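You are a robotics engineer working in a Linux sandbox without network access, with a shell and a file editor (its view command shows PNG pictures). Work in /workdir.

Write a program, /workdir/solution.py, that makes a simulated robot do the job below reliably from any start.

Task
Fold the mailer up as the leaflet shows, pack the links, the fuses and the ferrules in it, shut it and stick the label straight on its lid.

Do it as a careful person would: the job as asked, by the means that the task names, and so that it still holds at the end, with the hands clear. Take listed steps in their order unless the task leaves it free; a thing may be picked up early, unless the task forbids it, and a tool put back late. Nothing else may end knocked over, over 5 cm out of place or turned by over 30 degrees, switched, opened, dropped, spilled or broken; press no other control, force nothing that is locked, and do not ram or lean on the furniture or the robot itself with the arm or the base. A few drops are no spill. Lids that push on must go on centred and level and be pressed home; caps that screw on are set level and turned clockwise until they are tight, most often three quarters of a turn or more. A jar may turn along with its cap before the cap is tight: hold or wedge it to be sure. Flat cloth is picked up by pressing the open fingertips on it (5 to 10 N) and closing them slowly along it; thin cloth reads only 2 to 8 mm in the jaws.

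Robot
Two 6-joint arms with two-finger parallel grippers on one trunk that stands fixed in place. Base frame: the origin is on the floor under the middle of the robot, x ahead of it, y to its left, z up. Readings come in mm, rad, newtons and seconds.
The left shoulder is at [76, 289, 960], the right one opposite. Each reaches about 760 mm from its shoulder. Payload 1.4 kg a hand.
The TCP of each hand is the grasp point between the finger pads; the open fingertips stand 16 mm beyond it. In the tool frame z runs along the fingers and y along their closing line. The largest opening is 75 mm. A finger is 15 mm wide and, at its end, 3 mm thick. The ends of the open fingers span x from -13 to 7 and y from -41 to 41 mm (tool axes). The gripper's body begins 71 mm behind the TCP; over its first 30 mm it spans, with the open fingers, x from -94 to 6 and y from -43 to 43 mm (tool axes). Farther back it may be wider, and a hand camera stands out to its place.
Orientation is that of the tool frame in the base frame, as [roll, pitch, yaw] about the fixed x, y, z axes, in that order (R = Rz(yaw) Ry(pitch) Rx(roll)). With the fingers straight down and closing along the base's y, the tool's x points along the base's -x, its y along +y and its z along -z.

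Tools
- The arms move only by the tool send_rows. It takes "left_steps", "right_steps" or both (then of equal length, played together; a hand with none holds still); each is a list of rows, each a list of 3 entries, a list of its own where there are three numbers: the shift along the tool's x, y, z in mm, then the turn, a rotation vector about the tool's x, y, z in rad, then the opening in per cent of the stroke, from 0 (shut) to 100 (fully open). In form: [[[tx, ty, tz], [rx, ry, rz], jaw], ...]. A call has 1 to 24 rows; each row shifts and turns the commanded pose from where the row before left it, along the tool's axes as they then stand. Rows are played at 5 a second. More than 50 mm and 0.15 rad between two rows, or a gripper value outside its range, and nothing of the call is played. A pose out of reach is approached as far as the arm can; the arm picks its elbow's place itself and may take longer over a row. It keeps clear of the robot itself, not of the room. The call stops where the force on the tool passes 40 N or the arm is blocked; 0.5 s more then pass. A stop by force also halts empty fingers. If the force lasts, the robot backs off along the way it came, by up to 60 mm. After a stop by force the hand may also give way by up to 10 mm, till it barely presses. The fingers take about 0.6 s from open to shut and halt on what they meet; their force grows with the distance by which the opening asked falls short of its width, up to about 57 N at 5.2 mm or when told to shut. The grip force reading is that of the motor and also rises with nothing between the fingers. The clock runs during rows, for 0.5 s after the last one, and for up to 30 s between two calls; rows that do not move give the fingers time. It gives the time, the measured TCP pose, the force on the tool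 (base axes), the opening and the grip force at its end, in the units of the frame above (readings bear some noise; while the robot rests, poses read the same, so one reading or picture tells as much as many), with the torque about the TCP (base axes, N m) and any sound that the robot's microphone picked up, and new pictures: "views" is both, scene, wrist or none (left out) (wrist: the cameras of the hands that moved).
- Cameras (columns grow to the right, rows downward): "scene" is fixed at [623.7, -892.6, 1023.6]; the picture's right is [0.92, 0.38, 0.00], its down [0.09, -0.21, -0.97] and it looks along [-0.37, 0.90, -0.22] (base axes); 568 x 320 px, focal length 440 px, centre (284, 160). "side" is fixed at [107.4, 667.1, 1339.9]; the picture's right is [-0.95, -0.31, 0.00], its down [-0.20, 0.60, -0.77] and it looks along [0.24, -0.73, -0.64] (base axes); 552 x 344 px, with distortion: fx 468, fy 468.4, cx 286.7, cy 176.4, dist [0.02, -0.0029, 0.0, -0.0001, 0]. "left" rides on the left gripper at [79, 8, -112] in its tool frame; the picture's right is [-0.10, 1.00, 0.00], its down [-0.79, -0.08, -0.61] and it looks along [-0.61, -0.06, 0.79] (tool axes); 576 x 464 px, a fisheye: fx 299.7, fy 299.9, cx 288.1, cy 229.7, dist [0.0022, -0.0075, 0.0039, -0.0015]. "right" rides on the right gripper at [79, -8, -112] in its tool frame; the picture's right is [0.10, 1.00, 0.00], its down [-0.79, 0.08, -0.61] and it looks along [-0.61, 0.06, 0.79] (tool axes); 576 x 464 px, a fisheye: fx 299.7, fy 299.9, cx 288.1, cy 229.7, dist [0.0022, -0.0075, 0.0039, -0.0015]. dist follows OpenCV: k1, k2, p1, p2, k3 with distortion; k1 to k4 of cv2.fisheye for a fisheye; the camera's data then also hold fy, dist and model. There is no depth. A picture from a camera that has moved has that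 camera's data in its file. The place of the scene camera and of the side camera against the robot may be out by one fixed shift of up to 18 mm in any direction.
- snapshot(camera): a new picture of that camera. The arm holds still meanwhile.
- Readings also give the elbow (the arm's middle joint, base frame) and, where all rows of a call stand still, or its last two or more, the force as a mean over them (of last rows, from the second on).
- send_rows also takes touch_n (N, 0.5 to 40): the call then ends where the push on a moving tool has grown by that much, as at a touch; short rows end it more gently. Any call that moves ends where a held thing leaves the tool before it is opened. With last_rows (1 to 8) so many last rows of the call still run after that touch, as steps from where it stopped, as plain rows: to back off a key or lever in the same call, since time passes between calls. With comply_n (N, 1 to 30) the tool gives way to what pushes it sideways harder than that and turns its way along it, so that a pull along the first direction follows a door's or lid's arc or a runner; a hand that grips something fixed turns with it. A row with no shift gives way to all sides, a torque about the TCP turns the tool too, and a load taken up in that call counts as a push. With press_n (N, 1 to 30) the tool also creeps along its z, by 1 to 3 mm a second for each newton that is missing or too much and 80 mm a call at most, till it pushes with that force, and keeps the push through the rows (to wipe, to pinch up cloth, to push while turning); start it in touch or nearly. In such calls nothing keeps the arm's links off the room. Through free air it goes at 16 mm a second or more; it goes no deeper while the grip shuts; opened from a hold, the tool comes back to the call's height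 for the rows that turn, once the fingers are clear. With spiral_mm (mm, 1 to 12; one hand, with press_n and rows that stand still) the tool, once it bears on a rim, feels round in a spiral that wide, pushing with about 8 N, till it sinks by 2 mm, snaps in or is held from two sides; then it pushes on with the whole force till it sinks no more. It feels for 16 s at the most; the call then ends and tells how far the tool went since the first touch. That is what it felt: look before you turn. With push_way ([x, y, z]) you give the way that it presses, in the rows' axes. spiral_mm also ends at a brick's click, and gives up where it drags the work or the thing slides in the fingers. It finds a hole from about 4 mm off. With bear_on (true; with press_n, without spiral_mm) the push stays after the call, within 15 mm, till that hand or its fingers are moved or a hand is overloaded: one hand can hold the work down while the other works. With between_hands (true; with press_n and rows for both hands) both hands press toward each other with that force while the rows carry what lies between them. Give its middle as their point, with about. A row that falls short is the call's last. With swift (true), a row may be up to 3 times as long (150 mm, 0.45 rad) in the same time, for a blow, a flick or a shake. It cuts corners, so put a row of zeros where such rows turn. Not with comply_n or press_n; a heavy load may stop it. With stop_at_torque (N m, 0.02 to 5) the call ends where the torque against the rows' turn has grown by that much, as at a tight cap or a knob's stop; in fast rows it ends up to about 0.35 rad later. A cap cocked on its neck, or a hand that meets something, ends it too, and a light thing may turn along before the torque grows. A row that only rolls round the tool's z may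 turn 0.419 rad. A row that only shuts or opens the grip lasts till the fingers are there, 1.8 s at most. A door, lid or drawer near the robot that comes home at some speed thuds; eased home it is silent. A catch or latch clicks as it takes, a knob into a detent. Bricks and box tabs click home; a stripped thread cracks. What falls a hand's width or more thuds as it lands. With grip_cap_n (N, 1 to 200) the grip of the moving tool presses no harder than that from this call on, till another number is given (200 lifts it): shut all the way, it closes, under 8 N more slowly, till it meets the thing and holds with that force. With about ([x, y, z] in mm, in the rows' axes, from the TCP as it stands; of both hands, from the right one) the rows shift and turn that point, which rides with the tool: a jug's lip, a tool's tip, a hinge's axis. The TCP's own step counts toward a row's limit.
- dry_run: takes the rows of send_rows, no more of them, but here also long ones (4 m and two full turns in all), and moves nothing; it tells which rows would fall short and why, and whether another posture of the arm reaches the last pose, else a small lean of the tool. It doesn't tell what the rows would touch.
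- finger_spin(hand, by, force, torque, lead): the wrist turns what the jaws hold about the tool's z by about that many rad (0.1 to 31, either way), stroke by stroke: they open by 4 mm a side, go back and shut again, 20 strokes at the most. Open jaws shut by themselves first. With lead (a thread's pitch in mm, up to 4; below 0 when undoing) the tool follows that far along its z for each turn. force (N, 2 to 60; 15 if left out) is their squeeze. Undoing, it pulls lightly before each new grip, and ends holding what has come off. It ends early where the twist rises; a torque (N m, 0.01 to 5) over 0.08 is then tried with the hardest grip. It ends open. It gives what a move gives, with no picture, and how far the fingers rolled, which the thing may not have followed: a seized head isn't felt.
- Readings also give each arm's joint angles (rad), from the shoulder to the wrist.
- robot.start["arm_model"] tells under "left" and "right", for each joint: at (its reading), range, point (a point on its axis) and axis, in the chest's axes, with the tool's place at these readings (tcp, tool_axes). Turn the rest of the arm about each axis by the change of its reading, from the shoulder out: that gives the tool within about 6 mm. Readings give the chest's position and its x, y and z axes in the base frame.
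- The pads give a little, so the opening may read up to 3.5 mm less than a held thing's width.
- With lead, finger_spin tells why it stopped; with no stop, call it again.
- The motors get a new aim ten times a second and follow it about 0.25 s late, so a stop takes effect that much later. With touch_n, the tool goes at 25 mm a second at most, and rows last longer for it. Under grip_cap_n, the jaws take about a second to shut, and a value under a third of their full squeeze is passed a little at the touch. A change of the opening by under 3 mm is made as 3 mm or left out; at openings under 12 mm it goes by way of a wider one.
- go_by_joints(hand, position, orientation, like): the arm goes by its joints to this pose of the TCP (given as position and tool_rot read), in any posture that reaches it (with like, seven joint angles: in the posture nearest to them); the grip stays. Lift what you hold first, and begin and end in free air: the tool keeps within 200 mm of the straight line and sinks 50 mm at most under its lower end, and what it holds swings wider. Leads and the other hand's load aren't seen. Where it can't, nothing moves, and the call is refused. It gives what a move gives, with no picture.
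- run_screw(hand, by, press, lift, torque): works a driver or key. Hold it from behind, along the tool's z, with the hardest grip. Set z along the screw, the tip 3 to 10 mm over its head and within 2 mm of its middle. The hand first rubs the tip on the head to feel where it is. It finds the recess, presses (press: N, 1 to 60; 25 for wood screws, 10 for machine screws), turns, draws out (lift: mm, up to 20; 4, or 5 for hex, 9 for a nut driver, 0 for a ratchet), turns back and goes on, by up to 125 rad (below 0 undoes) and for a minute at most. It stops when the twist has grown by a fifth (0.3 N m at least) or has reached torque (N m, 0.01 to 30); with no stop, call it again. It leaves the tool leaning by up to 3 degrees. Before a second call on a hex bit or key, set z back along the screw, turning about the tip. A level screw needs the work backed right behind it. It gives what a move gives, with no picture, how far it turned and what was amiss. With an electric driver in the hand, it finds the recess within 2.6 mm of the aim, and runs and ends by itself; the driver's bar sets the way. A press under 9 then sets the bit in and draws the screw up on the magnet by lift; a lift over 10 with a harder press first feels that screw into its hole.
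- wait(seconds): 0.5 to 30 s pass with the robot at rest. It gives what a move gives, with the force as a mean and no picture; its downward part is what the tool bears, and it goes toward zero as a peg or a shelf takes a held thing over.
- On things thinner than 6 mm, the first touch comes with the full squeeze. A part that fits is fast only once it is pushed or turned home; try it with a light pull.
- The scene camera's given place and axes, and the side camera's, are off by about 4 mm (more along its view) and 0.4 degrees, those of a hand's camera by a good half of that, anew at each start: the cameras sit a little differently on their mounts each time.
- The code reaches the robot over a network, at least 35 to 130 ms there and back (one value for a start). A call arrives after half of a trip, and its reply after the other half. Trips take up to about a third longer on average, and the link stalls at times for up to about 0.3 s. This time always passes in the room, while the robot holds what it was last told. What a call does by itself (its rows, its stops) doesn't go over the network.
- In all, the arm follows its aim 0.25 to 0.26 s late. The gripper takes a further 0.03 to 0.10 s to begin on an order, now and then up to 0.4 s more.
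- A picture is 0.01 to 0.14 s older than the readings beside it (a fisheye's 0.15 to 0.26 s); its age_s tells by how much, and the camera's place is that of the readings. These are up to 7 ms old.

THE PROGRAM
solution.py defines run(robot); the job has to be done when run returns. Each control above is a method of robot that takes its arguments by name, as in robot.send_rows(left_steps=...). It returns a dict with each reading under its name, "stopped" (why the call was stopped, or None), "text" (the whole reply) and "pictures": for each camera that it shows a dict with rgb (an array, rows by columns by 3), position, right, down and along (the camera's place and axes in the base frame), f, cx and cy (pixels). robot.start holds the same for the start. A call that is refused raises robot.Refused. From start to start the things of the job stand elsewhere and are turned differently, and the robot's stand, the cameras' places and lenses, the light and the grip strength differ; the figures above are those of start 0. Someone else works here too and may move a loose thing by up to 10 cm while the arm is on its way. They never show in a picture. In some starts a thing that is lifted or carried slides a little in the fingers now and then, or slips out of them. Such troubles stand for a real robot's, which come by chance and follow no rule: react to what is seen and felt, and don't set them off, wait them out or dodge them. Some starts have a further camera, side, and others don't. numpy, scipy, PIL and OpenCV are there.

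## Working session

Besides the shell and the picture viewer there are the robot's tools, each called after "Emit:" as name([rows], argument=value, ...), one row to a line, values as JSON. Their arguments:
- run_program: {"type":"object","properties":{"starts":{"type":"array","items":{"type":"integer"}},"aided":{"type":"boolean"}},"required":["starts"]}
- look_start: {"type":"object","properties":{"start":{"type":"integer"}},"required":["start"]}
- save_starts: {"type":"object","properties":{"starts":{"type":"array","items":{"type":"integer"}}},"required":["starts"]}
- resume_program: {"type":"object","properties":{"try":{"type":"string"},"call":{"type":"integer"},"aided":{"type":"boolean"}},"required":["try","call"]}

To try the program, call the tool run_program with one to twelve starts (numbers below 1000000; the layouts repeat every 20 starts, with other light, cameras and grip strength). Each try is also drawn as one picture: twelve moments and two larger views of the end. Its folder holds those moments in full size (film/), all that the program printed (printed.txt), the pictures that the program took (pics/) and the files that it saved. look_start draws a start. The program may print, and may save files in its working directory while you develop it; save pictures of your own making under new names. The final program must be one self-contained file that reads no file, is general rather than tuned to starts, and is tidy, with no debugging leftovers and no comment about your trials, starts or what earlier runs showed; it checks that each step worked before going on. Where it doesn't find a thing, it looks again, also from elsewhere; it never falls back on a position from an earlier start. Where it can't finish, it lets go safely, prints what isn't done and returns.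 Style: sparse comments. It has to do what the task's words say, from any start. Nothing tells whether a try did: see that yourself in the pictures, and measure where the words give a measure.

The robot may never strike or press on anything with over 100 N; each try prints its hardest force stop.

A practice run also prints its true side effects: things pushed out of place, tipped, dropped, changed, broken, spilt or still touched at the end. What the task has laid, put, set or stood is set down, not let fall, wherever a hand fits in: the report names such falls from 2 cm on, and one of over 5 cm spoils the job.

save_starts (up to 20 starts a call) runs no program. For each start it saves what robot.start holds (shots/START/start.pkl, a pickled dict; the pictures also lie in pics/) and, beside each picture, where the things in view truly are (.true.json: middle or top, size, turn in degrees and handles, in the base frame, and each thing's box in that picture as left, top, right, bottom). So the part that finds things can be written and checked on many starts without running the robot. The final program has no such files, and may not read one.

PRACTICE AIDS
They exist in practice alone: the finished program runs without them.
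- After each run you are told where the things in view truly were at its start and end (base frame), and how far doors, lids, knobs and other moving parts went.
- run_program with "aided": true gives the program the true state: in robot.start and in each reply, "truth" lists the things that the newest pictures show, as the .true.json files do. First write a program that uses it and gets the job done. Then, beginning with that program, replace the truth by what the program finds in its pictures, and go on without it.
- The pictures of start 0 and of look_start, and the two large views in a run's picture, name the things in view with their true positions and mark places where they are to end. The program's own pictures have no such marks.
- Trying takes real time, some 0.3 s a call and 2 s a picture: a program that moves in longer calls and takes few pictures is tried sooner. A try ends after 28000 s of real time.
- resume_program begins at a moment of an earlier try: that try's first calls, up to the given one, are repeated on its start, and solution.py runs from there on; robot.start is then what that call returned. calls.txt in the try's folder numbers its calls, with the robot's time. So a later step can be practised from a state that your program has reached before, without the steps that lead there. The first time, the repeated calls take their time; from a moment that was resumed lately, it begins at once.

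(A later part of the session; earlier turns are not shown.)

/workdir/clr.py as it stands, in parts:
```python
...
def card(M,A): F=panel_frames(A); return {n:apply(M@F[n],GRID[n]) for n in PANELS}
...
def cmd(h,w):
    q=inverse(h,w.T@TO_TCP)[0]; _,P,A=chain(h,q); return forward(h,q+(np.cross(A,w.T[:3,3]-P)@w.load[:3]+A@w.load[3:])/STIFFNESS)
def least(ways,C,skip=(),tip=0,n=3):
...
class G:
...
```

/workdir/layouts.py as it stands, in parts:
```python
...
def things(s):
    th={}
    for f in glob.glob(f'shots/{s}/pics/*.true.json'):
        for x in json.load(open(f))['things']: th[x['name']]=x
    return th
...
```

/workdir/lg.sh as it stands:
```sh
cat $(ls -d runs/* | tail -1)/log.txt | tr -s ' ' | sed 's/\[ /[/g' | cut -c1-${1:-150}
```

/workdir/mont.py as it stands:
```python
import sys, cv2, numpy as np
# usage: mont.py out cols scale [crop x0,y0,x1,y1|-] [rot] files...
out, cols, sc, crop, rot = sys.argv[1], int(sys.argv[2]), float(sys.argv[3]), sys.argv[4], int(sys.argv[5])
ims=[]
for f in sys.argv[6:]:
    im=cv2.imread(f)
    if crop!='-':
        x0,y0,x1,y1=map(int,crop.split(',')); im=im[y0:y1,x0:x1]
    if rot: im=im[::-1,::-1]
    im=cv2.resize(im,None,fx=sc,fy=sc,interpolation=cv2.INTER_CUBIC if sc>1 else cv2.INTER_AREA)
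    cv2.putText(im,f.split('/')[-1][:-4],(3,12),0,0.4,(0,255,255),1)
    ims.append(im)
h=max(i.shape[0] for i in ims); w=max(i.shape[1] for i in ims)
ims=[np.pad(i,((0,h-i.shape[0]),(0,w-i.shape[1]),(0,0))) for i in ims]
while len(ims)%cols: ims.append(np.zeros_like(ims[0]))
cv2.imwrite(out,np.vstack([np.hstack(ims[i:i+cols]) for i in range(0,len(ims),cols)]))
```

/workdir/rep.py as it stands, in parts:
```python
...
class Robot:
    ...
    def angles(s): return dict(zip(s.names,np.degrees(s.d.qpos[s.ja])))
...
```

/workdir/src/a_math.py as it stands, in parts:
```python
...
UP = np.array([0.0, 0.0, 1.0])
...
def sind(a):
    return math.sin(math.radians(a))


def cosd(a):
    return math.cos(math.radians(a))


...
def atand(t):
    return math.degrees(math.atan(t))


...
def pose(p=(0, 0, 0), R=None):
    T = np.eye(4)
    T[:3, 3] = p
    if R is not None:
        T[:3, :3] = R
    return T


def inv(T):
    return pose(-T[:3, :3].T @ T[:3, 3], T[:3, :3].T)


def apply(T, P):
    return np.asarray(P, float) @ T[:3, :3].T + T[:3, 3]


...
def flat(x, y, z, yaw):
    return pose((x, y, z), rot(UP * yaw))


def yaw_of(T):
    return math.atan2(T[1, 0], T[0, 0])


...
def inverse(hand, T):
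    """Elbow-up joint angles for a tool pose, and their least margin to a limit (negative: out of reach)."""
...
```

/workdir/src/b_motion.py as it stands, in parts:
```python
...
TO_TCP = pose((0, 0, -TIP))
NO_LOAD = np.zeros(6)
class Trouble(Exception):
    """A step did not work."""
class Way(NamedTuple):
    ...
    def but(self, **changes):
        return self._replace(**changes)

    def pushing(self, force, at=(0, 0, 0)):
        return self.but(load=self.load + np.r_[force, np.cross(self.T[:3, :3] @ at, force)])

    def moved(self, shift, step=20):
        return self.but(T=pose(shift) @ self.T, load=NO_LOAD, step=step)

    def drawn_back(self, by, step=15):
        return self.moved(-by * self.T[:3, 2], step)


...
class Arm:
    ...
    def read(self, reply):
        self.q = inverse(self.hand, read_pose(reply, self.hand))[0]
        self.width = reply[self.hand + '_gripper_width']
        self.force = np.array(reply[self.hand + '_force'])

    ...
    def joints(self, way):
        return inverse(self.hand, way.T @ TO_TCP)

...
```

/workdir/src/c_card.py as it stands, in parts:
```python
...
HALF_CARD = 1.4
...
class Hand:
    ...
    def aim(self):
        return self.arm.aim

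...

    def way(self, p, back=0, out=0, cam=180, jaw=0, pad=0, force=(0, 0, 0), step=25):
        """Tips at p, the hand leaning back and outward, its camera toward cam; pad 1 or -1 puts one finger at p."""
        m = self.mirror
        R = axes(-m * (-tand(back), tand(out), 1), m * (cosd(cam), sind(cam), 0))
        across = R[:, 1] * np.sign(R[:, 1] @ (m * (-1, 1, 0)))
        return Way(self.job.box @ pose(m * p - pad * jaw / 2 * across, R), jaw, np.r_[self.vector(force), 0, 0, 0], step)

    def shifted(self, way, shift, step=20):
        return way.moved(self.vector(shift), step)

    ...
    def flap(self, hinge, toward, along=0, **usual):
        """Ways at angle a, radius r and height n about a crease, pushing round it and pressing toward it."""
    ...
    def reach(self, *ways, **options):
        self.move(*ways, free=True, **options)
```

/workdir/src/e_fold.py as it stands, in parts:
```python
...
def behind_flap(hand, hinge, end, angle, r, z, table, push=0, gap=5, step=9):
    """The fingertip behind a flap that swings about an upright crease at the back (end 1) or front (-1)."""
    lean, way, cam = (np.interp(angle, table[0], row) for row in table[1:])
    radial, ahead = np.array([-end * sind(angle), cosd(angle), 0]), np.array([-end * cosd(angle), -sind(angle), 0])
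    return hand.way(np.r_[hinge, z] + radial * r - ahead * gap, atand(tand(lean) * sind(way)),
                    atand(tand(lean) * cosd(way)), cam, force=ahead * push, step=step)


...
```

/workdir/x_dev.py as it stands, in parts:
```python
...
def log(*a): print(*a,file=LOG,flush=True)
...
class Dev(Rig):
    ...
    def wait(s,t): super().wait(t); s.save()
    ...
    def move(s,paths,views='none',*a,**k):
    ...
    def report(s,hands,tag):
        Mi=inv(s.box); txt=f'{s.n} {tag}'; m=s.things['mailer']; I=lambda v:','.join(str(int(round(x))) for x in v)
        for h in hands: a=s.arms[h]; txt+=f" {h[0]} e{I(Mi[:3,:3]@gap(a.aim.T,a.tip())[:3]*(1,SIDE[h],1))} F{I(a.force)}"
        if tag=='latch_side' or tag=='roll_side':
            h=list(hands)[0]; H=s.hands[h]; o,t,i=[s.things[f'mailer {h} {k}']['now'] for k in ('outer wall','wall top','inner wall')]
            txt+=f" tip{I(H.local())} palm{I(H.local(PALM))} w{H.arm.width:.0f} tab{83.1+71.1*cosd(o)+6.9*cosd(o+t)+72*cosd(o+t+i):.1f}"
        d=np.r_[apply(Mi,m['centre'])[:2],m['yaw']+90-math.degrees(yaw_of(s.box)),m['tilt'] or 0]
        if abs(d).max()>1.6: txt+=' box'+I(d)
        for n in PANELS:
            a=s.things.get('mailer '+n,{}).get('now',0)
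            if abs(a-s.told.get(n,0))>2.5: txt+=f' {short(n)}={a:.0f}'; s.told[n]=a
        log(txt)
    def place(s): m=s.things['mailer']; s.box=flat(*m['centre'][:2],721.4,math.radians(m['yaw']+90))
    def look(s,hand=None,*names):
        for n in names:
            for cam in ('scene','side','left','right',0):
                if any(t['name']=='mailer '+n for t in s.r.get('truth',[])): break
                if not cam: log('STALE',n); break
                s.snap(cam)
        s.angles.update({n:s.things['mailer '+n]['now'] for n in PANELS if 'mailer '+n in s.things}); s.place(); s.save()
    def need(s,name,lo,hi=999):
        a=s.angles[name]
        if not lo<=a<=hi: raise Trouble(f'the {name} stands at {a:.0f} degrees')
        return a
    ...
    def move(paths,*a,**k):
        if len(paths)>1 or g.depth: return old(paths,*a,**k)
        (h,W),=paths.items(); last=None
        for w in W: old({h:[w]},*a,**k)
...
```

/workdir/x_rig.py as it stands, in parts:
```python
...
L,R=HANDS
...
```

```bash
cd /workdir && cat > w/p2.py <<'E'
from clr import *
import itertools
A=dict(front_wall=90,back_wall=90,ear=90,outer_wall=90,wall_top=88,inner_wall=92,tuck=88)
g=G(380,0,0,**A); L,R=g.hands.values()
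hold=L.way((-51.5,32,51),0,48,90,0,force=(0,0,-12))
for e in (0,30,60,90,120,140,158):
    g.angles['right lid wing']=e; C=card(g.box,g.angles); C={n:P[::2] for n,P in C.items() if n in('lid','tuck flap','right lid wing','right wall top','front wall')}
    res=[]
    for lean,way,cam in itertools.product((40,50,60,70),(-30,-15,0,15,30,45,60,75),(90,135,180)):
        T=((0,1),(lean,)*2,(way,)*2,(cam,)*2)
        W=behind_flap(R,(51.5,72),1,e,38,108,T,0,5)
        c=least({RIGHT:W},C,(),tip=14,n=1)
        if c[0]>=3 and least({RIGHT:W,LEFT:hold},{'x':C['lid'][:1]+500},n=1)[0]>5: res.append((c[0],lean,way,cam))
    print(e,[r[1:] for r in sorted(res,reverse=True) if r[3]==180][:9],'|',[r[1:] for r in sorted(res,reverse=True) if r[3]==90][:9],'|',[r[1:] for r in sorted(res,reverse=True) if r[3]==135][:6])
E
./r w/p2.py | tr -d ' '
```

```text
0[(40,-30,180)]|[(70,75,90),(50,-30,90),(70,60,90),(40,-30,90)]|[(70,75,135),(70,60,135)]
30[(70,-15,180),(50,-30,180),(60,-15,180),(50,-15,180),(40,-30,180),(70,0,180),(40,-15,180),(60,0,180),(50,0,180)]|[(50,-30,90),(70,-15,90),(60,-15,90),(50,-15,90),(70,0,90),(40,-30,90),(40,-15,90),(60,0,90)]|[(70,-15,135),(50,-30,135),(60,-15,135),(40,-30,135),(50,-15,135),(70,0,135)]
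60[(70,-15,180),(70,0,180),(60,-15,180),(50,-30,180),(60,0,180),(50,-15,180),(70,15,180),(50,0,180),(40,-15,180)]|[(70,-15,90),(60,-15,90),(70,0,90),(60,-30,90),(60,0,90),(50,-15,90),(50,-30,90),(50,0,90),(70,15,90)]|[(70,-15,135),(60,-15,135),(70,0,135),(50,-15,135),(50,-30,135),(60,0,135)]
90[(70,0,180),(70,15,180),(70,-15,180),(60,0,180),(60,15,180),(60,-15,180),(70,30,180),(50,0,180),(50,15,180)]|[(70,0,90),(70,15,90),(70,-15,90),(60,0,90),(60,15,90),(60,-15,90),(70,30,90),(50,0,90),(60,30,90)]|[(70,0,135),(70,15,135),(70,-15,135),(70,30,135),(60,15,135),(60,0,135)]
120[(70,30,180),(70,45,180),(70,15,180),(60,45,180),(60,30,180),(70,60,180),(60,60,180),(60,15,180),(50,45,180)]|[(70,30,90),(70,15,90),(70,45,90),(70,0,90),(60,30,90),(60,15,90),(60,45,90),(70,60,90),(60,0,90)]|[(70,30,135),(70,45,135),(70,15,135),(60,30,135),(60,15,135),(70,60,135)]
140[(70,60,180),(70,45,180),(70,30,180),(60,45,180),(60,30,180),(70,15,180),(60,60,180),(70,75,180),(50,30,180)]|[(70,45,90),(70,60,90),(70,30,90),(70,15,90),(60,60,90),(60,45,90),(70,0,90),(60,0,90)]|[(70,30,135),(70,15,135),(70,60,135),(70,45,135),(60,15,135)]
158[(70,60,180),(70,45,180),(60,45,180),(70,30,180),(60,30,180)]|[(70,60,90),(70,45,90),(70,30,90),(70,15,90),(60,60,90),(70,0,90)]|[(70,30,135)]
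```

```bash
cd /workdir && cat > src/f_pack.py <<'E'


# ----------------------------------------------------------------- packing

CARTON = np.array([76.0, 46.0, 16.0])


def pack(hand, name, floor):
    """Takes a carton by its long sides and sets it down in the box at the given height."""
    job = hand.job
    held = hand.way((8, 0, floor + 3.5), 33, 0, 180, 66)
    grip = inv(job.box @ pose((5, 0, floor + CARTON[2] / 2))) @ held.T

    def around(carton):
        ways = [held.but(T=carton @ flat(0, 0, 0, turn) @ grip) for turn in (0, math.pi)]
        return max(ways, key=lambda way: hand.arm.joints(way)[1])
    hand.reach(around(job.find(name)).moved(UP * 70, 25), views='wrist')
    pick = around(job.find(name, hand))
    hand.reach(pick.moved(UP * 25))
    hand.move(pick.but(step=6), pick.but(jaw=52))
    hand.move(*[pick.but(jaw=0)] * 6, grip_cap_n=10)
    if not 40 < hand.arm.width < 50:
        raise Trouble(f'the {name} are not between the fingers')
    held = held.but(jaw=0)
    above = hand.shifted(held, (-6, 0, 88 - floor))
    hand.move(pick.but(jaw=0).moved(UP * 85, 12), hand.shifted(above, (-25, 160, 5)), carrying=True)
    hand.reach(above, views='wrist', carrying=True)
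    hand.reach(hand.shifted(held, (0, 0, 14), 10), carrying=True)
    hand.move(hand.shifted(held, (0, 0, 1), 4), carrying=True)
    hand.move(*[hand.aim.but(jaw=60)] * 3)
    hand.reach(above.but(jaw=60, step=12), hand.shifted(above, (-25, 160, 5)).but(jaw=60), views='wrist')


# ---------------------------------------------------------------- shutting

LID_HINGE = np.array([51.5, 0, 70.9])
WING = ((0, 30, 60, 90, 120, 158), (55, 58, 60, 62, 65, 68), (-22, -12, 0, 15, 32, 48), (90,) * 6)


def forth(a):
    """Straight up at 0, toward the front at 90."""
    return np.array([-sind(a), 0, cosd(a)])


def on_lid(lid, r, n=HALF_CARD):
    return LID_HINGE + r * forth(lid) - n * forth(lid + 90)


def on_tuck(lid, tuck, r, n=HALF_CARD):
    return on_lid(lid, 100, 0) + r * forth(lid + tuck) - n * forth(lid + tuck + 90)


def grip_lid(hand, press=12):
    def at(jaw, **changes):
        return hand.way(on_lid(hand.job.angles['lid'], 67, 0) + (0, 57, 0), 0, 70, 90, jaw, **changes)
    hand.reach(hand.way((10, 200, 180), 5, 55, 100, 44), at(44).drawn_back(95))
    hand.move(at(44, step=12), at(0), at(0), at(0), grip_cap_n=200)
    if hand.arm.width > 6:
        raise Trouble('the lid is not between the fingers')
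    hand.move(at(0, force=(0, 0, -press)))


def free_lid(hand):
    way = hand.aim.but(load=NO_LOAD)
    hand.move(way, way.but(jaw=40), way.but(jaw=44))
    hand.reach(hand.aim.drawn_back(95), hand.way((-10, 200, 170), 5, 50, 100))


def fold_tuck(hand, top=146):
    job = hand.job

    def at(k, n=5, push=0, r=46):
        return hand.way(on_tuck(0, k, r, n) + (0, 12, 0), np.interp(k, (20, 146), (-3, 22)), 42, 90, force=forth(k + 90) * push, step=9)
    first = at(job.angles['tuck flap'], 16)
    hand.reach(hand.way((0, 170, 250), 0, 40, 100), hand.shifted(first, (0, 50, 45)))
    hand.move(first.but(step=12), *[at(k, 4, 3) for k in np.linspace(job.angles['tuck flap'], top, 9)], views='wrist')
    job.wait(8)
    hand.reach(at(125), at(100), at(70), hand.shifted(at(70), (0, 60, 25)), views='wrist')
    job.look(hand, 'tuck flap')
    job.need('tuck flap', 70, 105)


def fold_wing(hand, top=158):
    job, name = hand.job, hand.name + ' lid wing'

    def at(e, r=38, push=0, gap=5):
        return behind_flap(hand, (51.5, 72), 1, e, r, 108, WING, push, gap)
    start = job.angles[name]
    first = at(start, 40, gap=20)
    hand.reach(hand.shifted(first, (0, 45, 70), 25), hand.shifted(first, (0, 35, 25)))
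    hand.move(first, *[at(e, push=2.4) for e in np.linspace(start, top, 9)], views='wrist')
    job.wait(8)
    hand.reach(at(135), at(105), at(75), hand.shifted(at(75), (0, 70, 25)), views='wrist')
    job.look(hand, name)
    job.need(name, 84, 104)


def shut_lid(hand):
    """One fingertip on the tuck flap and one on the lid steer the flap in behind the front wall."""
    job = hand.job

    def between(far, near, down=2.5, step=7):
        line = far - near
        return hand.way((far + near) / 2 + (0, 8, 0), atand(line[2] / line[0]), 15, 90, norm(line), force=(0, 0, -down), step=step)

    def pinch(lid, tuck, r, clear=0, **more):
        return between(on_lid(lid, r, HALF_CARD + clear), on_tuck(lid, tuck, 38), **more)

    def press(lid, down):
        far = on_lid(lid, 68)
        return between(far, far + 66 * forth(np.interp(lid, (62, 90), (116, 85))), down)
    tuck = job.angles['tuck flap']
    first = pinch(job.angles['lid'], tuck, 98, 14, down=0)
    hand.reach(hand.shifted(first, (0, 60, 45)), hand.shifted(first, (0, 0, 20)))
    hand.move(first, pinch(8, tuck + 4, 94, 12), pinch(20, tuck + 6, 84, 8), pinch(32, tuck + 8, 72, 3), pinch(36, tuck + 10, 68),
              pinch(40, 112, 68), pinch(44, 120, 68), pinch(52, 120, 68), pinch(62, 118, 68), views='wrist')
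    job.heard = ''
    hand.move(press(63, 2.5), press(75, 4), press(88, 6), press(91, 10), press(91, 10), views='wrist')
    hand.reach(press(88, 0), hand.shifted(press(88, 0), (0, 0, 70)), views='wrist')
    job.look(hand, 'lid')
E
python3 - <<'E'
s=open('/workdir/x_dev.py').read()
s=s.replace("    def need(s,name,lo","""    def find(s,name,hand=None):
        t=s.things[name]; return flat(*t['centre'],math.radians(t['yaw']))
    def need(s,name,lo""")
s=s.replace("        log(txt)\n","""        for n in ('links','fuses','ferrules','label'):
            t=s.things.get(n)
            if t:
                d=np.r_[apply(Mi,t['centre']),t['yaw']-math.degrees(yaw_of(s.box)),t['tilt'] or 0]
                if abs(d-s.told.setdefault(n,d)).max()>2: txt+=f' {n}'+I(d); s.told[n]=d
        log(txt)
""")
open('/workdir/x_dev.py','w').write(s)
E
python3 b.py 16 "g.keepon=1; g.look(); L.reach(rest(L))
for i,n in enumerate(('links','fuses','ferrules')): pack(R,n,1.4+16*i)
R.reach(rest(R))" 084 146
```

```text
(no output)
```

Emit:
resume_program(try="084_start16", call=146, aided=true)

```text
start 16: the program ran to its end; ended at 453 s after 9 calls; force stops 1, the hardest at 40 N; side effects: mb links is still touched; mb box right dust is still touched; mb box flap is still touched; picture: runs/086_start16/film.png
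truly, at the start (base frame, mm): mailer middle [324.0, 10.0, 721.0], turned -87.0 degrees; links middle [565.0, -179.0, 737.0], turned -4.0 degrees; mailer inside top [328.0, 10.0, 723.0], turned -87.0 degrees; fuses middle [560.0, -257.0, 737.0], turned -4.0 degrees; ferrules middle [554.0, -334.0, 737.0], turned -4.0 degrees; label middle [441.0, 424.0, 795.0], turned -91.0 degrees; mailer left outer wall middle [318.0, 129.0, 721.0], turned to -0.0 degrees (shut 90.0, open 0.0); mailer left wall top middle [316.0, 168.0, 721.0], turned to -0.0 degrees (shut 90.0, open 0.0); mailer left back ear middle [404.0, 117.0, 721.0], turned to 0.0 degrees (shut 90.0, open 0.0); mailer left front ear middle [233.0, 109.0, 721.0], turned to -0.0 degrees (shut 90.0, open 0.0); mailer left inner wall middle [314.0, 206.0, 721.0], turned to -0.0 degrees (shut 90.0, open 0.0); mailer back wall middle [411.0, 15.0, 721.0], turned to -0.0 degrees (shut 90.0, open 0.0); mailer front wall middle [237.0, 6.0, 721.0], turned to 0.0 degrees (shut 90.0, open 0.0); mailer left lid wing middle [491.0, 117.0, 721.0], turned to 0.0 degrees (shut 90.0, open 0.0); mailer lid middle [496.0, 19.0, 721.0], turned to -0.0 degrees (shut 90.0, open 0.0); mailer right outer wall middle [330.0, -109.0, 721.0], turned to -0.0 degrees (shut 90.0, open 0.0)
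truly, at the end (base frame, mm): mailer middle [315.0, 92.0, 721.0], turned -129.0 degrees; links middle [388.0, 6.0, 785.0], turned -2.0 degrees; mailer inside top [318.0, 89.0, 723.0], turned -129.0 degrees; fuses middle [560.0, -256.0, 737.0], turned -4.0 degrees; ferrules middle [554.0, -334.0, 737.0], turned -4.0 degrees; label middle [441.0, 424.0, 795.0], turned -91.0 degrees; mailer back wall middle [355.0, 60.0, 757.0], turned to 91.1 degrees (shut 90.0, open 0.0); mailer left lid wing middle [413.0, 138.0, 842.0], turned to -0.7 degrees (shut 90.0, open 0.0); mailer lid middle [352.0, 62.0, 842.0], turned to 2.2 degrees (shut 90.0, open 0.0); mailer left wall top middle [365.0, 154.0, 793.0], turned to 83.4 degrees (shut 90.0, open 0.0); mailer right lid wing middle [290.0, -14.0, 842.0], turned to 1.3 degrees (shut 90.0, open 0.0); mailer right wall top middle [265.0, 29.0, 793.0], turned to 86.4 degrees (shut 90.0, open 0.0); mailer right inner wall middle [267.0, 32.0, 758.0], turned to 93.0 degrees (shut 90.0, open 0.0); mailer right outer wall middle [263.0, 26.0, 757.0], turned to 89.6 degrees (shut 90.0, open 0.0); mailer left outer wall middle [367.0, 157.0, 757.0], turned to 89.7 degrees (shut 90.0, open 0.0); mailer left inner wall middle [363.0, 151.0, 759.0], turned to 95.9 degrees (shut 90.0, open 0.0)
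truly, parts that move: mailer left outer wall turns from 90 (shut) to 0 (open) degrees: -0 at the start, -0 to 90.4 on the way, 89.7 at the end; mailer left wall top turns from 90 (shut) to 0 (open) degrees: -0 at the start, -0 to 83.6 on the way, 83.4 at the end; mailer left back ear turns from 90 (shut) to 0 (open) degrees: 0 at the start, 0 to 90.1 on the way, 89.5 at the end; mailer left front ear turns from 90 (shut) to 0 (open) degrees: -0 at the start, -0 to 90.1 on the way, 89.5 at the end; mailer left inner wall turns from 90 (shut) to 0 (open) degrees: -0 at the start, -0 to 123.5 on the way, 95.9 at the end; mailer back wall turns from 90 (shut) to 0 (open) degrees: -0 at the start, -0 to 91.1 on the way, 91.1 at the end; mailer front wall turns from 90 (shut) to 0 (open) degrees: 0 at the start, 0 to 90.2 on the way, 90.2 at the end; mailer left lid wing turns from 90 (shut) to 0 (open) degrees: 0 at the start, -0.7 to 0 on the way, -0.7 at the end
```

```bash
cd /workdir && ./lg.sh
```

```text
147 run l e2,0,0 F4,-1,-1
148 pack r e0,6,-3 F-6,-2,2
149 pack r e-1,3,-2 F-4,-1,1
150 pack r e1,2,2 F-1,0,2
151 pack r e2,2,1 F-2,-1,3 links188,-166,16,0,0
152 pack r e0,-4,2 F3,1,0 box-40,13,-29,0 lid=3 links-25,-154,106,0,1
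153 pack r e-1,0,-5 F-2,-4,0 box-77,88,-38,0 links-4,1,90,-1,2
154 pack r e-2,-9,40 F-6,-6,24 box-77,89,-38,0 links1,10,63,1,2
 ! 155 stopped in row 4 (right hand): the force on the tool passed its limit at 40 N (the readings are from after the stop); th
155 pack r e0,0,0 F-1,0,4 box-81,91,-35,0 links-3,11,64,2,3
TROUBLE stopped in row 4 (right hand): the force on the tool passed its limit at 40 N (the readings are from after the stop); the commanded pose is no
```

```bash
cd /workdir && python3 - <<'E'
s=open('src/f_pack.py').read()
a=s.index("def pack("); b=s.index("# ---------------------------------------------------------------- shutting")
s=s[:a]+'''def pack(hand, name, floor):
    """Takes a carton by its long sides and sets it down in the box at the given height."""
    job = hand.job
    held = hand.way((8, 0, floor + 3.5), 33, 0, 180, 66)
    grip = inv(job.box @ pose((5, 0, floor + CARTON[2] / 2))) @ held.T

    def around(carton):
        ways = [held.but(T=carton @ flat(0, 0, 0, turn) @ grip) for turn in (0, math.pi)]
        return max(ways, key=lambda way: hand.arm.joints(way)[1])

    def round_wing(way):
        u, v, _ = hand.place(way)
        return [hand.way(p, 33, 0, 180, way.jaw) for p in ((min(u, 150), max(v, 225), 98), (-15, 225, 98), (-15, 120, 98))]
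    above = around(job.find(name)).moved(UP * 80, 25)
    hand.reach(*round_wing(above)[1::-1], above, views='wrist')
    pick = around(job.find(name, hand))
    hand.reach(pick.moved(UP * 25))
    hand.move(pick.but(step=6), pick.but(jaw=52))
    hand.move(*[pick.but(jaw=0)] * 6, grip_cap_n=10)
    if not 40 < hand.arm.width < 50:
        raise Trouble(f'the {name} are not between the fingers')
    above, held = hand.aim.moved(UP * 85, 12), held.but(jaw=0)
    over = hand.shifted(held, (-6, 0, 88 - floor))
    hand.reach(above, *round_wing(above), over, views='wrist', carrying=True)
    hand.reach(hand.shifted(held, (0, 0, 14), 10), carrying=True)
    hand.move(hand.shifted(held, (0, 0, 1), 4), carrying=True)
    hand.move(*[hand.aim.but(jaw=60)] * 3)
    hand.reach(over.but(jaw=60, step=12), hand.way((-15, 120, 98), 33, 0, 180, 60), views='wrist')


'''+s[b:]
open('src/f_pack.py','w').write(s)
s=open('src/c_card.py').read()
s=s.replace("    def way(self, p, back=0","""    def place(self, way):
        return apply(inv(self.job.box), way.T[:3, 3]) * self.mirror

    def way(self, p, back=0""")
open('src/c_card.py','w').write(s)
E
python3 b.py 16 "g.keepon=1; g.look(); L.reach(rest(L))
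for i,n in enumerate(('links','fuses','ferrules')): pack(R,n,1.4+16*i)
R.reach(rest(R))" 084 146
```

```text
(no output)
```

Emit:
resume_program(try="084_start16", call=146, aided=true)

```text
start 16: the program ran to its end; ended at 515 s after 32 calls; force stops 0; side effects: none; picture: runs/087_start16/film.png
truly, at the start (base frame, mm): mailer middle [324.0, 10.0, 721.0], turned -87.0 degrees; links middle [565.0, -179.0, 737.0], turned -4.0 degrees; mailer inside top [328.0, 10.0, 723.0], turned -87.0 degrees; fuses middle [560.0, -257.0, 737.0], turned -4.0 degrees; ferrules middle [554.0, -334.0, 737.0], turned -4.0 degrees; label middle [441.0, 424.0, 795.0], turned -91.0 degrees; mailer left outer wall middle [318.0, 129.0, 721.0], turned to -0.0 degrees (shut 90.0, open 0.0); mailer left wall top middle [316.0, 168.0, 721.0], turned to -0.0 degrees (shut 90.0, open 0.0); mailer left back ear middle [404.0, 117.0, 721.0], turned to 0.0 degrees (shut 90.0, open 0.0); mailer left front ear middle [233.0, 109.0, 721.0], turned to -0.0 degrees (shut 90.0, open 0.0); mailer left inner wall middle [314.0, 206.0, 721.0], turned to -0.0 degrees (shut 90.0, open 0.0); mailer back wall middle [411.0, 15.0, 721.0], turned to -0.0 degrees (shut 90.0, open 0.0); mailer front wall middle [237.0, 6.0, 721.0], turned to 0.0 degrees (shut 90.0, open 0.0); mailer left lid wing middle [491.0, 117.0, 721.0], turned to 0.0 degrees (shut 90.0, open 0.0); mailer lid middle [496.0, 19.0, 721.0], turned to -0.0 degrees (shut 90.0, open 0.0); mailer right outer wall middle [330.0, -109.0, 721.0], turned to -0.0 degrees (shut 90.0, open 0.0)
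truly, at the end (base frame, mm): mailer middle [389.0, -5.0, 721.0], turned -94.0 degrees; links middle [392.0, -3.0, 731.0], turned -4.0 degrees; mailer inside top [393.0, -5.0, 723.0], turned -94.0 degrees; fuses middle [394.0, -7.0, 747.0], turned -2.0 degrees; ferrules middle [395.0, -5.0, 763.0], turned -2.0 degrees; label middle [441.0, 424.0, 795.0], turned -91.0 degrees; mailer left lid wing middle [449.0, 89.0, 842.0], turned to -0.7 degrees (shut 90.0, open 0.0); mailer right lid wing middle [435.0, -107.0, 842.0], turned to 0.8 degrees (shut 90.0, open 0.0); mailer left wall top middle [394.0, 75.0, 793.0], turned to 83.5 degrees (shut 90.0, open 0.0); mailer right wall top middle [383.0, -85.0, 793.0], turned to 86.5 degrees (shut 90.0, open 0.0); mailer left outer wall middle [395.0, 78.0, 757.0], turned to 89.6 degrees (shut 90.0, open 0.0); mailer left inner wall middle [394.0, 71.0, 759.0], turned to 95.9 degrees (shut 90.0, open 0.0); mailer right outer wall middle [383.0, -88.0, 757.0], turned to 89.6 degrees (shut 90.0, open 0.0); mailer right inner wall middle [384.0, -81.0, 758.0], turned to 92.9 degrees (shut 90.0, open 0.0); mailer right back ear middle [412.0, -87.0, 756.0], turned to 89.5 degrees (shut 90.0, open 0.0); mailer lid middle [442.0, -9.0, 842.0], turned to -0.7 degrees (shut 90.0, open 0.0)
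truly, parts that move: mailer left outer wall turns from 90 (shut) to 0 (open) degrees: -0 at the start, -0 to 89.6 on the way, 89.6 at the end; mailer left wall top turns from 90 (shut) to 0 (open) degrees: -0 at the start, -0 to 83.5 on the way, 83.5 at the end; mailer left back ear turns from 90 (shut) to 0 (open) degrees: 0 at the start, 0 to 0 on the way, 0 at the end; mailer left front ear turns from 90 (shut) to 0 (open) degrees: -0 at the start, -0 to 89.5 on the way, 89.5 at the end; mailer left inner wall turns from 90 (shut) to 0 (open) degrees: -0 at the start, -0 to 95.9 on the way, 95.9 at the end; mailer back wall turns from 90 (shut) to 0 (open) degrees: -0 at the start, -0 to 89.5 on the way, 89.5 at the end; mailer front wall turns from 90 (shut) to 0 (open) degrees: 0 at the start, 0 to 90.2 on the way, 90.2 at the end; mailer left lid wing turns from 90 (shut) to 0 (open) degrees: 0 at the start, -0.7 to 0 on the way, -0.7 at the end
```

```bash
cd /workdir && ./lg.sh
```

```text
147 run l e2,0,-1 F0,0,-1
148 pack r e-1,7,-4 F-7,-2,2
149 pack r e-1,3,-2 F-1,0,1
150 pack r e2,1,2 F-1,-1,2
151 pack r e2,1,1 F-1,0,2 links188,-165,16,0,0
153 pack r e-3,-2,-5 F1,1,1 links-5,3,89,-1,2
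154 pack r e-4,-1,-2 F0,1,1 links-1,2,18,0,1
155 pack r e0,-1,3 F0,0,2 links3,2,10,0,0
156 pack r e1,-3,4 F-1,0,2
157 pack r e3,-4,6 F2,3,-1
158 pack r e1,6,4 F-5,0,0
159 pack r e-2,4,0 F-3,0,2
160 pack r e1,2,0 F-4,-1,3
161 pack r e1,3,1 F-3,0,2 fuses188,-242,16,0,0
163 pack r e-4,-2,-6 F-3,-5,0 fuses-6,3,88,-1,2
164 pack r e-2,0,-3 F-1,0,1 fuses0,2,33,0,1
165 pack r e1,-1,3 F-1,-1,3 fuses4,2,26,0,1
166 pack r e1,-2,3 F0,-1,2
167 pack r e5,-3,5 F3,4,0
168 pack r e1,6,5 F-4,1,0
169 pack r e-2,3,2 F-1,0,2
170 pack r e-2,2,0 F-4,0,2
171 pack r e-1,3,0 F-3,0,2 ferrules188,-323,16,0,0
173 pack r e-6,-4,-8 F-3,-4,-1 ferrules-5,4,86,-1,2
174 pack r e-2,0,-3 F0,0,2 ferrules4,2,50,0,1
175 pack r e0,-3,3 F0,2,3 ferrules6,4,42,0,0
176 pack r e2,-4,3 F0,2,3 fuses5,-2,26,2,0 ferrules6,0,42,2,0
177 pack r e2,-4,5 F2,2,0
178 run r e2,0,2 F0,-1,-1
```

```bash
cd /workdir && python3 b.py 16 "g.keepon=1; g.look(); grip_lid(L); fold_tuck(R); fold_wing(R); R.reach(rest(R)); free_lid(L); grip_front_wall(R); fold_wing(L); L.reach(rest(L)); free_front_wall(R)" 087 178
```

```text
  LIMIT right fold_wing -0.08
  LIMIT left fold_wing -0.52
  LIMIT left fold_wing -0.11
```

Emit:
resume_program(try="087_start16", call=178, aided=true)

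```text
start 16: the program ran to its end; ended at 543 s after 7 calls; force stops 0; side effects: mb box lid is still touched; mb box left dust is still touched; picture: runs/088_start16/film.png
truly, at the start (base frame, mm): mailer middle [324.0, 10.0, 721.0], turned -87.0 degrees; links middle [565.0, -179.0, 737.0], turned -4.0 degrees; mailer inside top [328.0, 10.0, 723.0], turned -87.0 degrees; fuses middle [560.0, -257.0, 737.0], turned -4.0 degrees; ferrules middle [554.0, -334.0, 737.0], turned -4.0 degrees; label middle [441.0, 424.0, 795.0], turned -91.0 degrees; mailer left outer wall middle [318.0, 129.0, 721.0], turned to -0.0 degrees (shut 90.0, open 0.0); mailer left wall top middle [316.0, 168.0, 721.0], turned to -0.0 degrees (shut 90.0, open 0.0); mailer left back ear middle [404.0, 117.0, 721.0], turned to 0.0 degrees (shut 90.0, open 0.0); mailer left front ear middle [233.0, 109.0, 721.0], turned to -0.0 degrees (shut 90.0, open 0.0); mailer left inner wall middle [314.0, 206.0, 721.0], turned to -0.0 degrees (shut 90.0, open 0.0); mailer back wall middle [411.0, 15.0, 721.0], turned to -0.0 degrees (shut 90.0, open 0.0); mailer front wall middle [237.0, 6.0, 721.0], turned to 0.0 degrees (shut 90.0, open 0.0); mailer left lid wing middle [491.0, 117.0, 721.0], turned to 0.0 degrees (shut 90.0, open 0.0); mailer lid middle [496.0, 19.0, 721.0], turned to -0.0 degrees (shut 90.0, open 0.0); mailer right outer wall middle [330.0, -109.0, 721.0], turned to -0.0 degrees (shut 90.0, open 0.0)
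truly, at the end (base frame, mm): mailer middle [381.0, -4.0, 722.0], turned -96.0 degrees; links middle [386.0, -3.0, 731.0], turned -5.0 degrees; mailer inside top [385.0, -4.0, 723.0], turned -96.0 degrees; fuses middle [388.0, -7.0, 747.0], turned -4.0 degrees; ferrules middle [389.0, -6.0, 763.0], turned -4.0 degrees; label middle [441.0, 424.0, 795.0], turned -91.0 degrees; mailer left lid wing middle [442.0, 88.0, 842.0], turned to -0.0 degrees (shut 90.0, open 0.0); mailer lid middle [431.0, -9.0, 842.0], turned to -1.7 degrees (shut 90.0, open 0.0); mailer left wall top middle [389.0, 76.0, 793.0], turned to 83.5 degrees (shut 90.0, open 0.0); mailer tuck flap middle [415.0, -8.0, 919.0], turned to 32.1 degrees (shut 90.0, open 0.0); mailer left back ear middle [417.0, 73.0, 755.0], turned to 89.5 degrees (shut 90.0, open 0.0); mailer left inner wall middle [389.0, 72.0, 759.0], turned to 95.9 degrees (shut 90.0, open 0.0); mailer left outer wall middle [390.0, 79.0, 757.0], turned to 89.6 degrees (shut 90.0, open 0.0); mailer right lid wing middle [420.0, -107.0, 842.0], turned to 0.8 degrees (shut 90.0, open 0.0); mailer back wall middle [431.0, -9.0, 757.0], turned to 91.0 degrees (shut 90.0, open 0.0); mailer left front ear middle [361.0, 79.0, 755.0], turned to 89.5 degrees (shut 90.0, open 0.0)
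truly, parts that move: mailer left outer wall turns from 90 (shut) to 0 (open) degrees: -0 at the start, -0 to 89.6 on the way, 89.6 at the end; mailer left wall top turns from 90 (shut) to 0 (open) degrees: -0 at the start, -0 to 83.5 on the way, 83.5 at the end; mailer left back ear turns from 90 (shut) to 0 (open) degrees: 0 at the start, 0 to 89.5 on the way, 89.5 at the end; mailer left front ear turns from 90 (shut) to 0 (open) degrees: -0 at the start, -0 to 89.5 on the way, 89.5 at the end; mailer left inner wall turns from 90 (shut) to 0 (open) degrees: -0 at the start, -0 to 95.9 on the way, 95.9 at the end; mailer back wall turns from 90 (shut) to 0 (open) degrees: -0 at the start, -0 to 91 on the way, 91 at the end; mailer front wall turns from 90 (shut) to 0 (open) degrees: 0 at the start, 0 to 90.2 on the way, 90.2 at the end; mailer left lid wing turns from 90 (shut) to 0 (open) degrees: 0 at the start, -0.7 to 0 on the way, -0 at the end
```

```bash
cd /workdir && ./lg.sh
```

```text
179 grip_lid l e-3,0,-1 F-3,-1,0
180 grip_lid l e-4,1,-2 F0,1,2 box-5,1,-1,0 links0,2,10,0,0 fuses2,-1,26,1,0 ferrules3,0,42,1,0
181 grip_lid l e-5,2,-7 F0,0,11 box-5,1,-1,0
182 fold_tuck r e5,-1,-3 F-4,-2,-1 box-5,1,-1,0
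183 fold_tuck r e30,-6,34 F1,-1,7 box-5,1,-1,0 tuck=58
185 fold_tuck r e0,0,1 F1,1,-1 box-8,0,-2,0 tuck=32 links-3,2,10,-1,0 fuses-1,-2,26,0,0 ferrules0,-1,42,0,0
TROUBLE the tuck flap stands at 32 degrees
```

```bash
cd /workdir && ls runs/088*/film runs/088*/pics; python3 mont.py v/a.png 4 1.5 280,20,480,220 0 runs/088*/film/0[3-9]*.png runs/088*/film/10*.png
```

```text
runs/088_start16/film:
00_430s.png
01_430s.png
02_455s.png
03_455s.png
04_480s.png
05_480s.png
06_506s.png
07_506s.png
08_540s.png
09_540s.png
10_543s.png
11_543s.png

runs/088_start16/pics:
233_left.json
233_left.png
234_left.json
234_left.png
236_right.json
236_right.png
239_right.json
239_right.png
```

View /workdir/v/a.png

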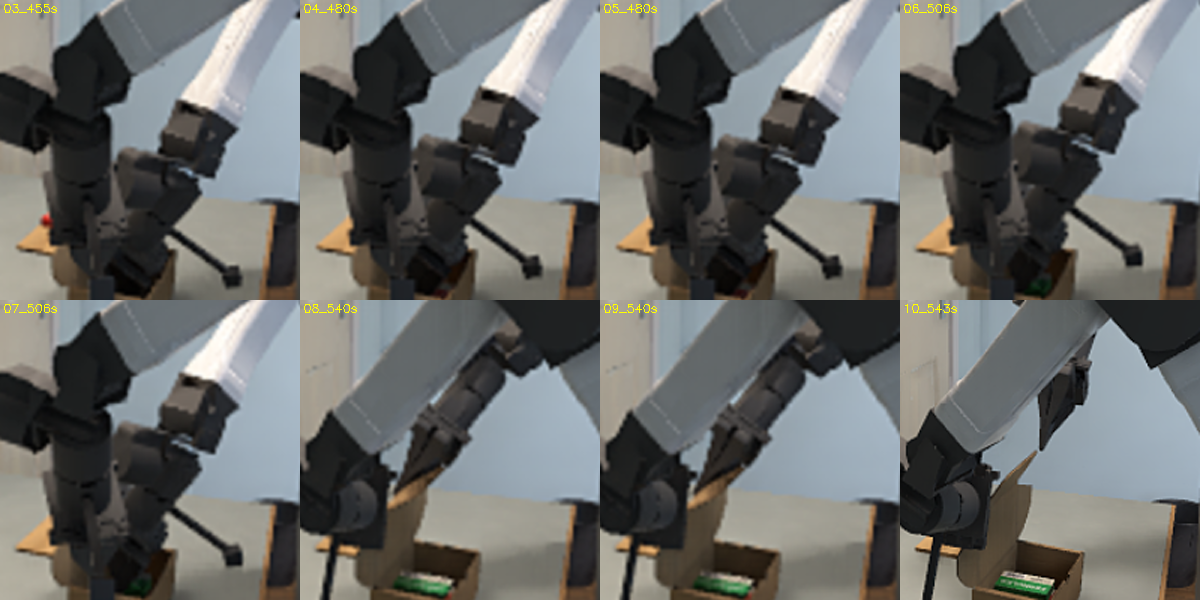

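```bash
cd /workdir && python3 b.py 16 "g.look(); stepwise(g); fold_tuck(R)" 088 181
```

```text
(no output)
```

Emit:
resume_program(try="088_start16", call=181, aided=true)

```text
start 16: the program ran to its end; ended at 551 s after 17 calls; force stops 0; side effects: mb box lid is still touched; mb box left dust is still touched; mb box flap is still touched; picture: runs/089_start16/film.png
truly, at the start (base frame, mm): mailer middle [324.0, 10.0, 721.0], turned -87.0 degrees; links middle [565.0, -179.0, 737.0], turned -4.0 degrees; mailer inside top [328.0, 10.0, 723.0], turned -87.0 degrees; fuses middle [560.0, -257.0, 737.0], turned -4.0 degrees; ferrules middle [554.0, -334.0, 737.0], turned -4.0 degrees; label middle [441.0, 424.0, 795.0], turned -91.0 degrees; mailer left outer wall middle [318.0, 129.0, 721.0], turned to -0.0 degrees (shut 90.0, open 0.0); mailer left wall top middle [316.0, 168.0, 721.0], turned to -0.0 degrees (shut 90.0, open 0.0); mailer left back ear middle [404.0, 117.0, 721.0], turned to 0.0 degrees (shut 90.0, open 0.0); mailer left front ear middle [233.0, 109.0, 721.0], turned to -0.0 degrees (shut 90.0, open 0.0); mailer left inner wall middle [314.0, 206.0, 721.0], turned to -0.0 degrees (shut 90.0, open 0.0); mailer back wall middle [411.0, 15.0, 721.0], turned to -0.0 degrees (shut 90.0, open 0.0); mailer front wall middle [237.0, 6.0, 721.0], turned to 0.0 degrees (shut 90.0, open 0.0); mailer left lid wing middle [491.0, 117.0, 721.0], turned to 0.0 degrees (shut 90.0, open 0.0); mailer lid middle [496.0, 19.0, 721.0], turned to -0.0 degrees (shut 90.0, open 0.0); mailer right outer wall middle [330.0, -109.0, 721.0], turned to -0.0 degrees (shut 90.0, open 0.0)
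truly, at the end (base frame, mm): mailer middle [383.0, -1.0, 742.0], turned -92.0 degrees; links middle [393.0, 0.0, 748.0], turned -1.0 degrees; mailer inside top [388.0, -2.0, 742.0], turned -92.0 degrees; fuses middle [402.0, -4.0, 762.0], turned 0.0 degrees; ferrules middle [409.0, -3.0, 776.0], turned 1.0 degrees; label middle [441.0, 424.0, 795.0], turned -91.0 degrees; mailer left lid wing middle [460.0, 94.0, 835.0], turned to -1.8 degrees (shut 90.0, open 0.0); mailer left wall top middle [415.0, 78.0, 807.0], turned to 83.5 degrees (shut 90.0, open 0.0); mailer lid middle [456.0, -4.0, 836.0], turned to 27.0 degrees (shut 90.0, open 0.0); mailer tuck flap middle [423.0, -3.0, 877.0], turned to 103.3 degrees (shut 90.0, open 0.0); mailer left inner wall middle [401.0, 74.0, 776.0], turned to 95.9 degrees (shut 90.0, open 0.0); mailer left outer wall middle [401.0, 82.0, 775.0], turned to 89.6 degrees (shut 90.0, open 0.0); mailer back wall middle [445.0, -4.0, 754.0], turned to 90.0 degrees (shut 90.0, open 0.0); mailer front wall middle [350.0, 0.0, 795.0], turned to 90.2 degrees (shut 90.0, open 0.0); mailer right lid wing middle [452.0, -102.0, 835.0], turned to 0.8 degrees (shut 90.0, open 0.0); mailer right wall top middle [409.0, -83.0, 807.0], turned to 86.5 degrees (shut 90.0, open 0.0)
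truly, parts that move: mailer left outer wall turns from 90 (shut) to 0 (open) degrees: -0 at the start, -0 to 89.6 on the way, 89.6 at the end; mailer left wall top turns from 90 (shut) to 0 (open) degrees: -0 at the start, -0 to 83.5 on the way, 83.5 at the end; mailer left back ear turns from 90 (shut) to 0 (open) degrees: 0 at the start, 0 to 89.5 on the way, 89.5 at the end; mailer left front ear turns from 90 (shut) to 0 (open) degrees: -0 at the start, -0 to 89.5 on the way, 89.5 at the end; mailer left inner wall turns from 90 (shut) to 0 (open) degrees: -0 at the start, -0 to 95.9 on the way, 95.9 at the end; mailer back wall turns from 90 (shut) to 0 (open) degrees: -0 at the start, -0 to 90.3 on the way, 90 at the end; mailer front wall turns from 90 (shut) to 0 (open) degrees: 0 at the start, 0 to 90.2 on the way, 90.2 at the end; mailer left lid wing turns from 90 (shut) to 0 (open) degrees: 0 at the start, -1.8 to 0 on the way, -1.8 at the end
```

```bash
cd /workdir && ./lg.sh
```

```text
182 fold_tuck r e4,-1,0 F-4,2,-2
183 fold_tuck r e3,2,-4 F-3,-1,-1
184 fold_tuck r e-1,0,-1 F0,-1,0
185 fold_tuck r e-5,0,-4 F-1,-2,-2 tuck=12
186 fold_tuck r e5,0,-3 F6,0,0 tuck=15
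187 fold_tuck r e13,1,1 F10,2,2 tuck=21
188 fold_tuck r e14,1,6 F6,0,2 tuck=36
189 fold_tuck r e10,1,6 F5,0,4 tuck=61
190 fold_tuck r e7,1,6 F4,0,3 tuck=84
191 fold_tuck r e6,2,7 F3,1,4 tuck=102
192 fold_tuck r e8,1,16 F-4,-5,10 box1,0,0,10 lid=12 links7,3,18,1,10 fuses12,-1,33,2,10 ferrules16,0,49,2,10
193 fold_tuck r e10,-1,21 F-4,-4,9 box1,2,3,24 lid=28 links10,4,28,4,24 fuses19,1,41,5,24 ferrules26,2,56,5,24
195 fold_tuck r e-1,1,1 F1,1,-2 box0,3,3,25
196 fold_tuck r e-3,0,-1 F-4,-1,-2 box0,3,3,24
197 fold_tuck r e0,0,-2 F-4,-2,0 box-1,3,3,24
198 fold_tuck r e2,-2,4 F3,1,1 box-1,3,3,24
```

```bash
cd /workdir && cat > w/p2.py <<'E'
from clr import *
import itertools
def mg(T,e,gap):
    o=[]
    for x,y,yaw in ((380,0,0),(380,-60,8),(400,60,-8),(400,-60,-8),(380,60,8)):
        g=G(x,y,yaw); L,R=g.hands.values()
        W=behind_flap(R,(51.5,72),1,e,38,108,T,2.4,gap); o.append(inverse(RIGHT,cmd(RIGHT,W)@np.eye(4))[1])
    return round(min(o),2)
for lean,way,cam in itertools.product((35,45,55),(-20,-8,5),(90,135,180)):
    T=((0,1),(lean,)*2,(way,)*2,(cam,)*2); print((lean,way,cam),mg(T,0,20),end='; ')
print()
for e in (30,60,90,120,158): print(e,mg(WING,e,5))
for back in (-5,-12,-20):
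  print(back,[round(inverse(RIGHT,G(x,y,0).hands[RIGHT].way((68,12,220),back,42,90).T@TO_TCP)[1],2) for x,y in ((380,0),(380,80),(410,50))])
E
./r w/p2.py | tr -d ' '
```

```text
(35,-20,90)0.12;(35,-20,135)-0.12;(35,-20,180)-0.11;(35,-8,90)0.37;(35,-8,135)0.27;(35,-8,180)0.24;(35,5,90)0.54;(35,5,135)0.53;(35,5,180)0.51;(45,-20,90)-0.05;(45,-20,135)-0.25;(45,-20,180)-0.33;(45,-8,90)0.29;(45,-8,135)0.18;(45,-8,180)0.15;(45,5,90)0.45;(45,5,135)0.54;(45,5,180)0.52;(55,-20,90)-0.33;(55,-20,135)-0.45;(55,-20,180)-0.44;(55,-8,90)0.15;(55,-8,135)0.03;(55,-8,180)0.0;(55,5,90)0.33;(55,5,135)0.52;(55,5,180)0.5;
300.09
600.29
900.39
1200.28
1580.2
-5[np.float64(0.51),np.float64(0.35),np.float64(0.16)]
-12[np.float64(0.29),np.float64(0.01),np.float64(-0.2)]
-20[np.float64(-0.06),np.float64(-0.41),np.float64(-0.66)]
```

```bash
cd /workdir && python3 - <<'E'
s=open('src/f_pack.py').read()
s=s.replace("WING = ((0, 30, 60, 90, 120, 158), (55, 58, 60, 62, 65, 68), (-22, -12, 0, 15, 32, 48), (90,) * 6)","WING = ((0, 30, 60, 90, 120, 158), (52, 55, 58, 62, 65, 68), (-1, 4, 14, 27, 42, 52), (180,) * 6)")
s=s.replace("def grip_lid(hand, press=12):","def grip_lid(hand):").replace("hand.move(at(0, force=(0, 0, -press)))","hand.move(at(0, force=(-1.5, 0, -5)))")
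a=s.index("def fold_tuck("); b=s.index("def fold_wing(")
s=s[:a]+'''def fold_tuck(hand, top=142):
    """The hand on the lid pushes back as hard as this one pushes on the flap."""
    job, holder = hand.job, hand.other
    held = holder.aim

    def at(k, n=5, push=0):
        p = on_tuck(0, k, np.interp(k, (0, 50), (55, 50)), n) + (0, 12, 0)
        return hand.way(p, np.interp(k, (20, 146), (-5, 22)), 42, 90, force=forth(k + 90) * push, step=10)
    start = job.angles['tuck flap']
    first = at(start, 18)
    hand.reach(hand.way((0, 170, 250), 0, 40, 100), hand.shifted(first, (0, 50, 40)))
    hand.move(first.but(step=12), at(start, 5, 2))
    arc = [at(k, 4, 4.5) for k in np.linspace(start, top, 20)]
    job.move({hand.name: arc, holder.name: [held.pushing(-way.load[:3] * (1, 1, 0)) for way in arc]}, 'wrist')
    job.wait(8)
    job.move({hand.name: [at(top), at(120), at(95), at(70)], holder.name: [held]})
    hand.reach(hand.shifted(at(70), (0, 60, 25)), views='wrist')
    job.look(hand, 'tuck flap')
    job.need('tuck flap', 70, 105)


'''+s[b:]
open('src/f_pack.py','w').write(s)
E
python3 b.py 16 "g.keepon=1; g.look(); grip_lid(L); fold_tuck(R); fold_wing(R); R.reach(rest(R)); free_lid(L); grip_front_wall(R); fold_wing(L); L.reach(rest(L)); free_front_wall(R)" 087 178
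```

```text
(no output)
```

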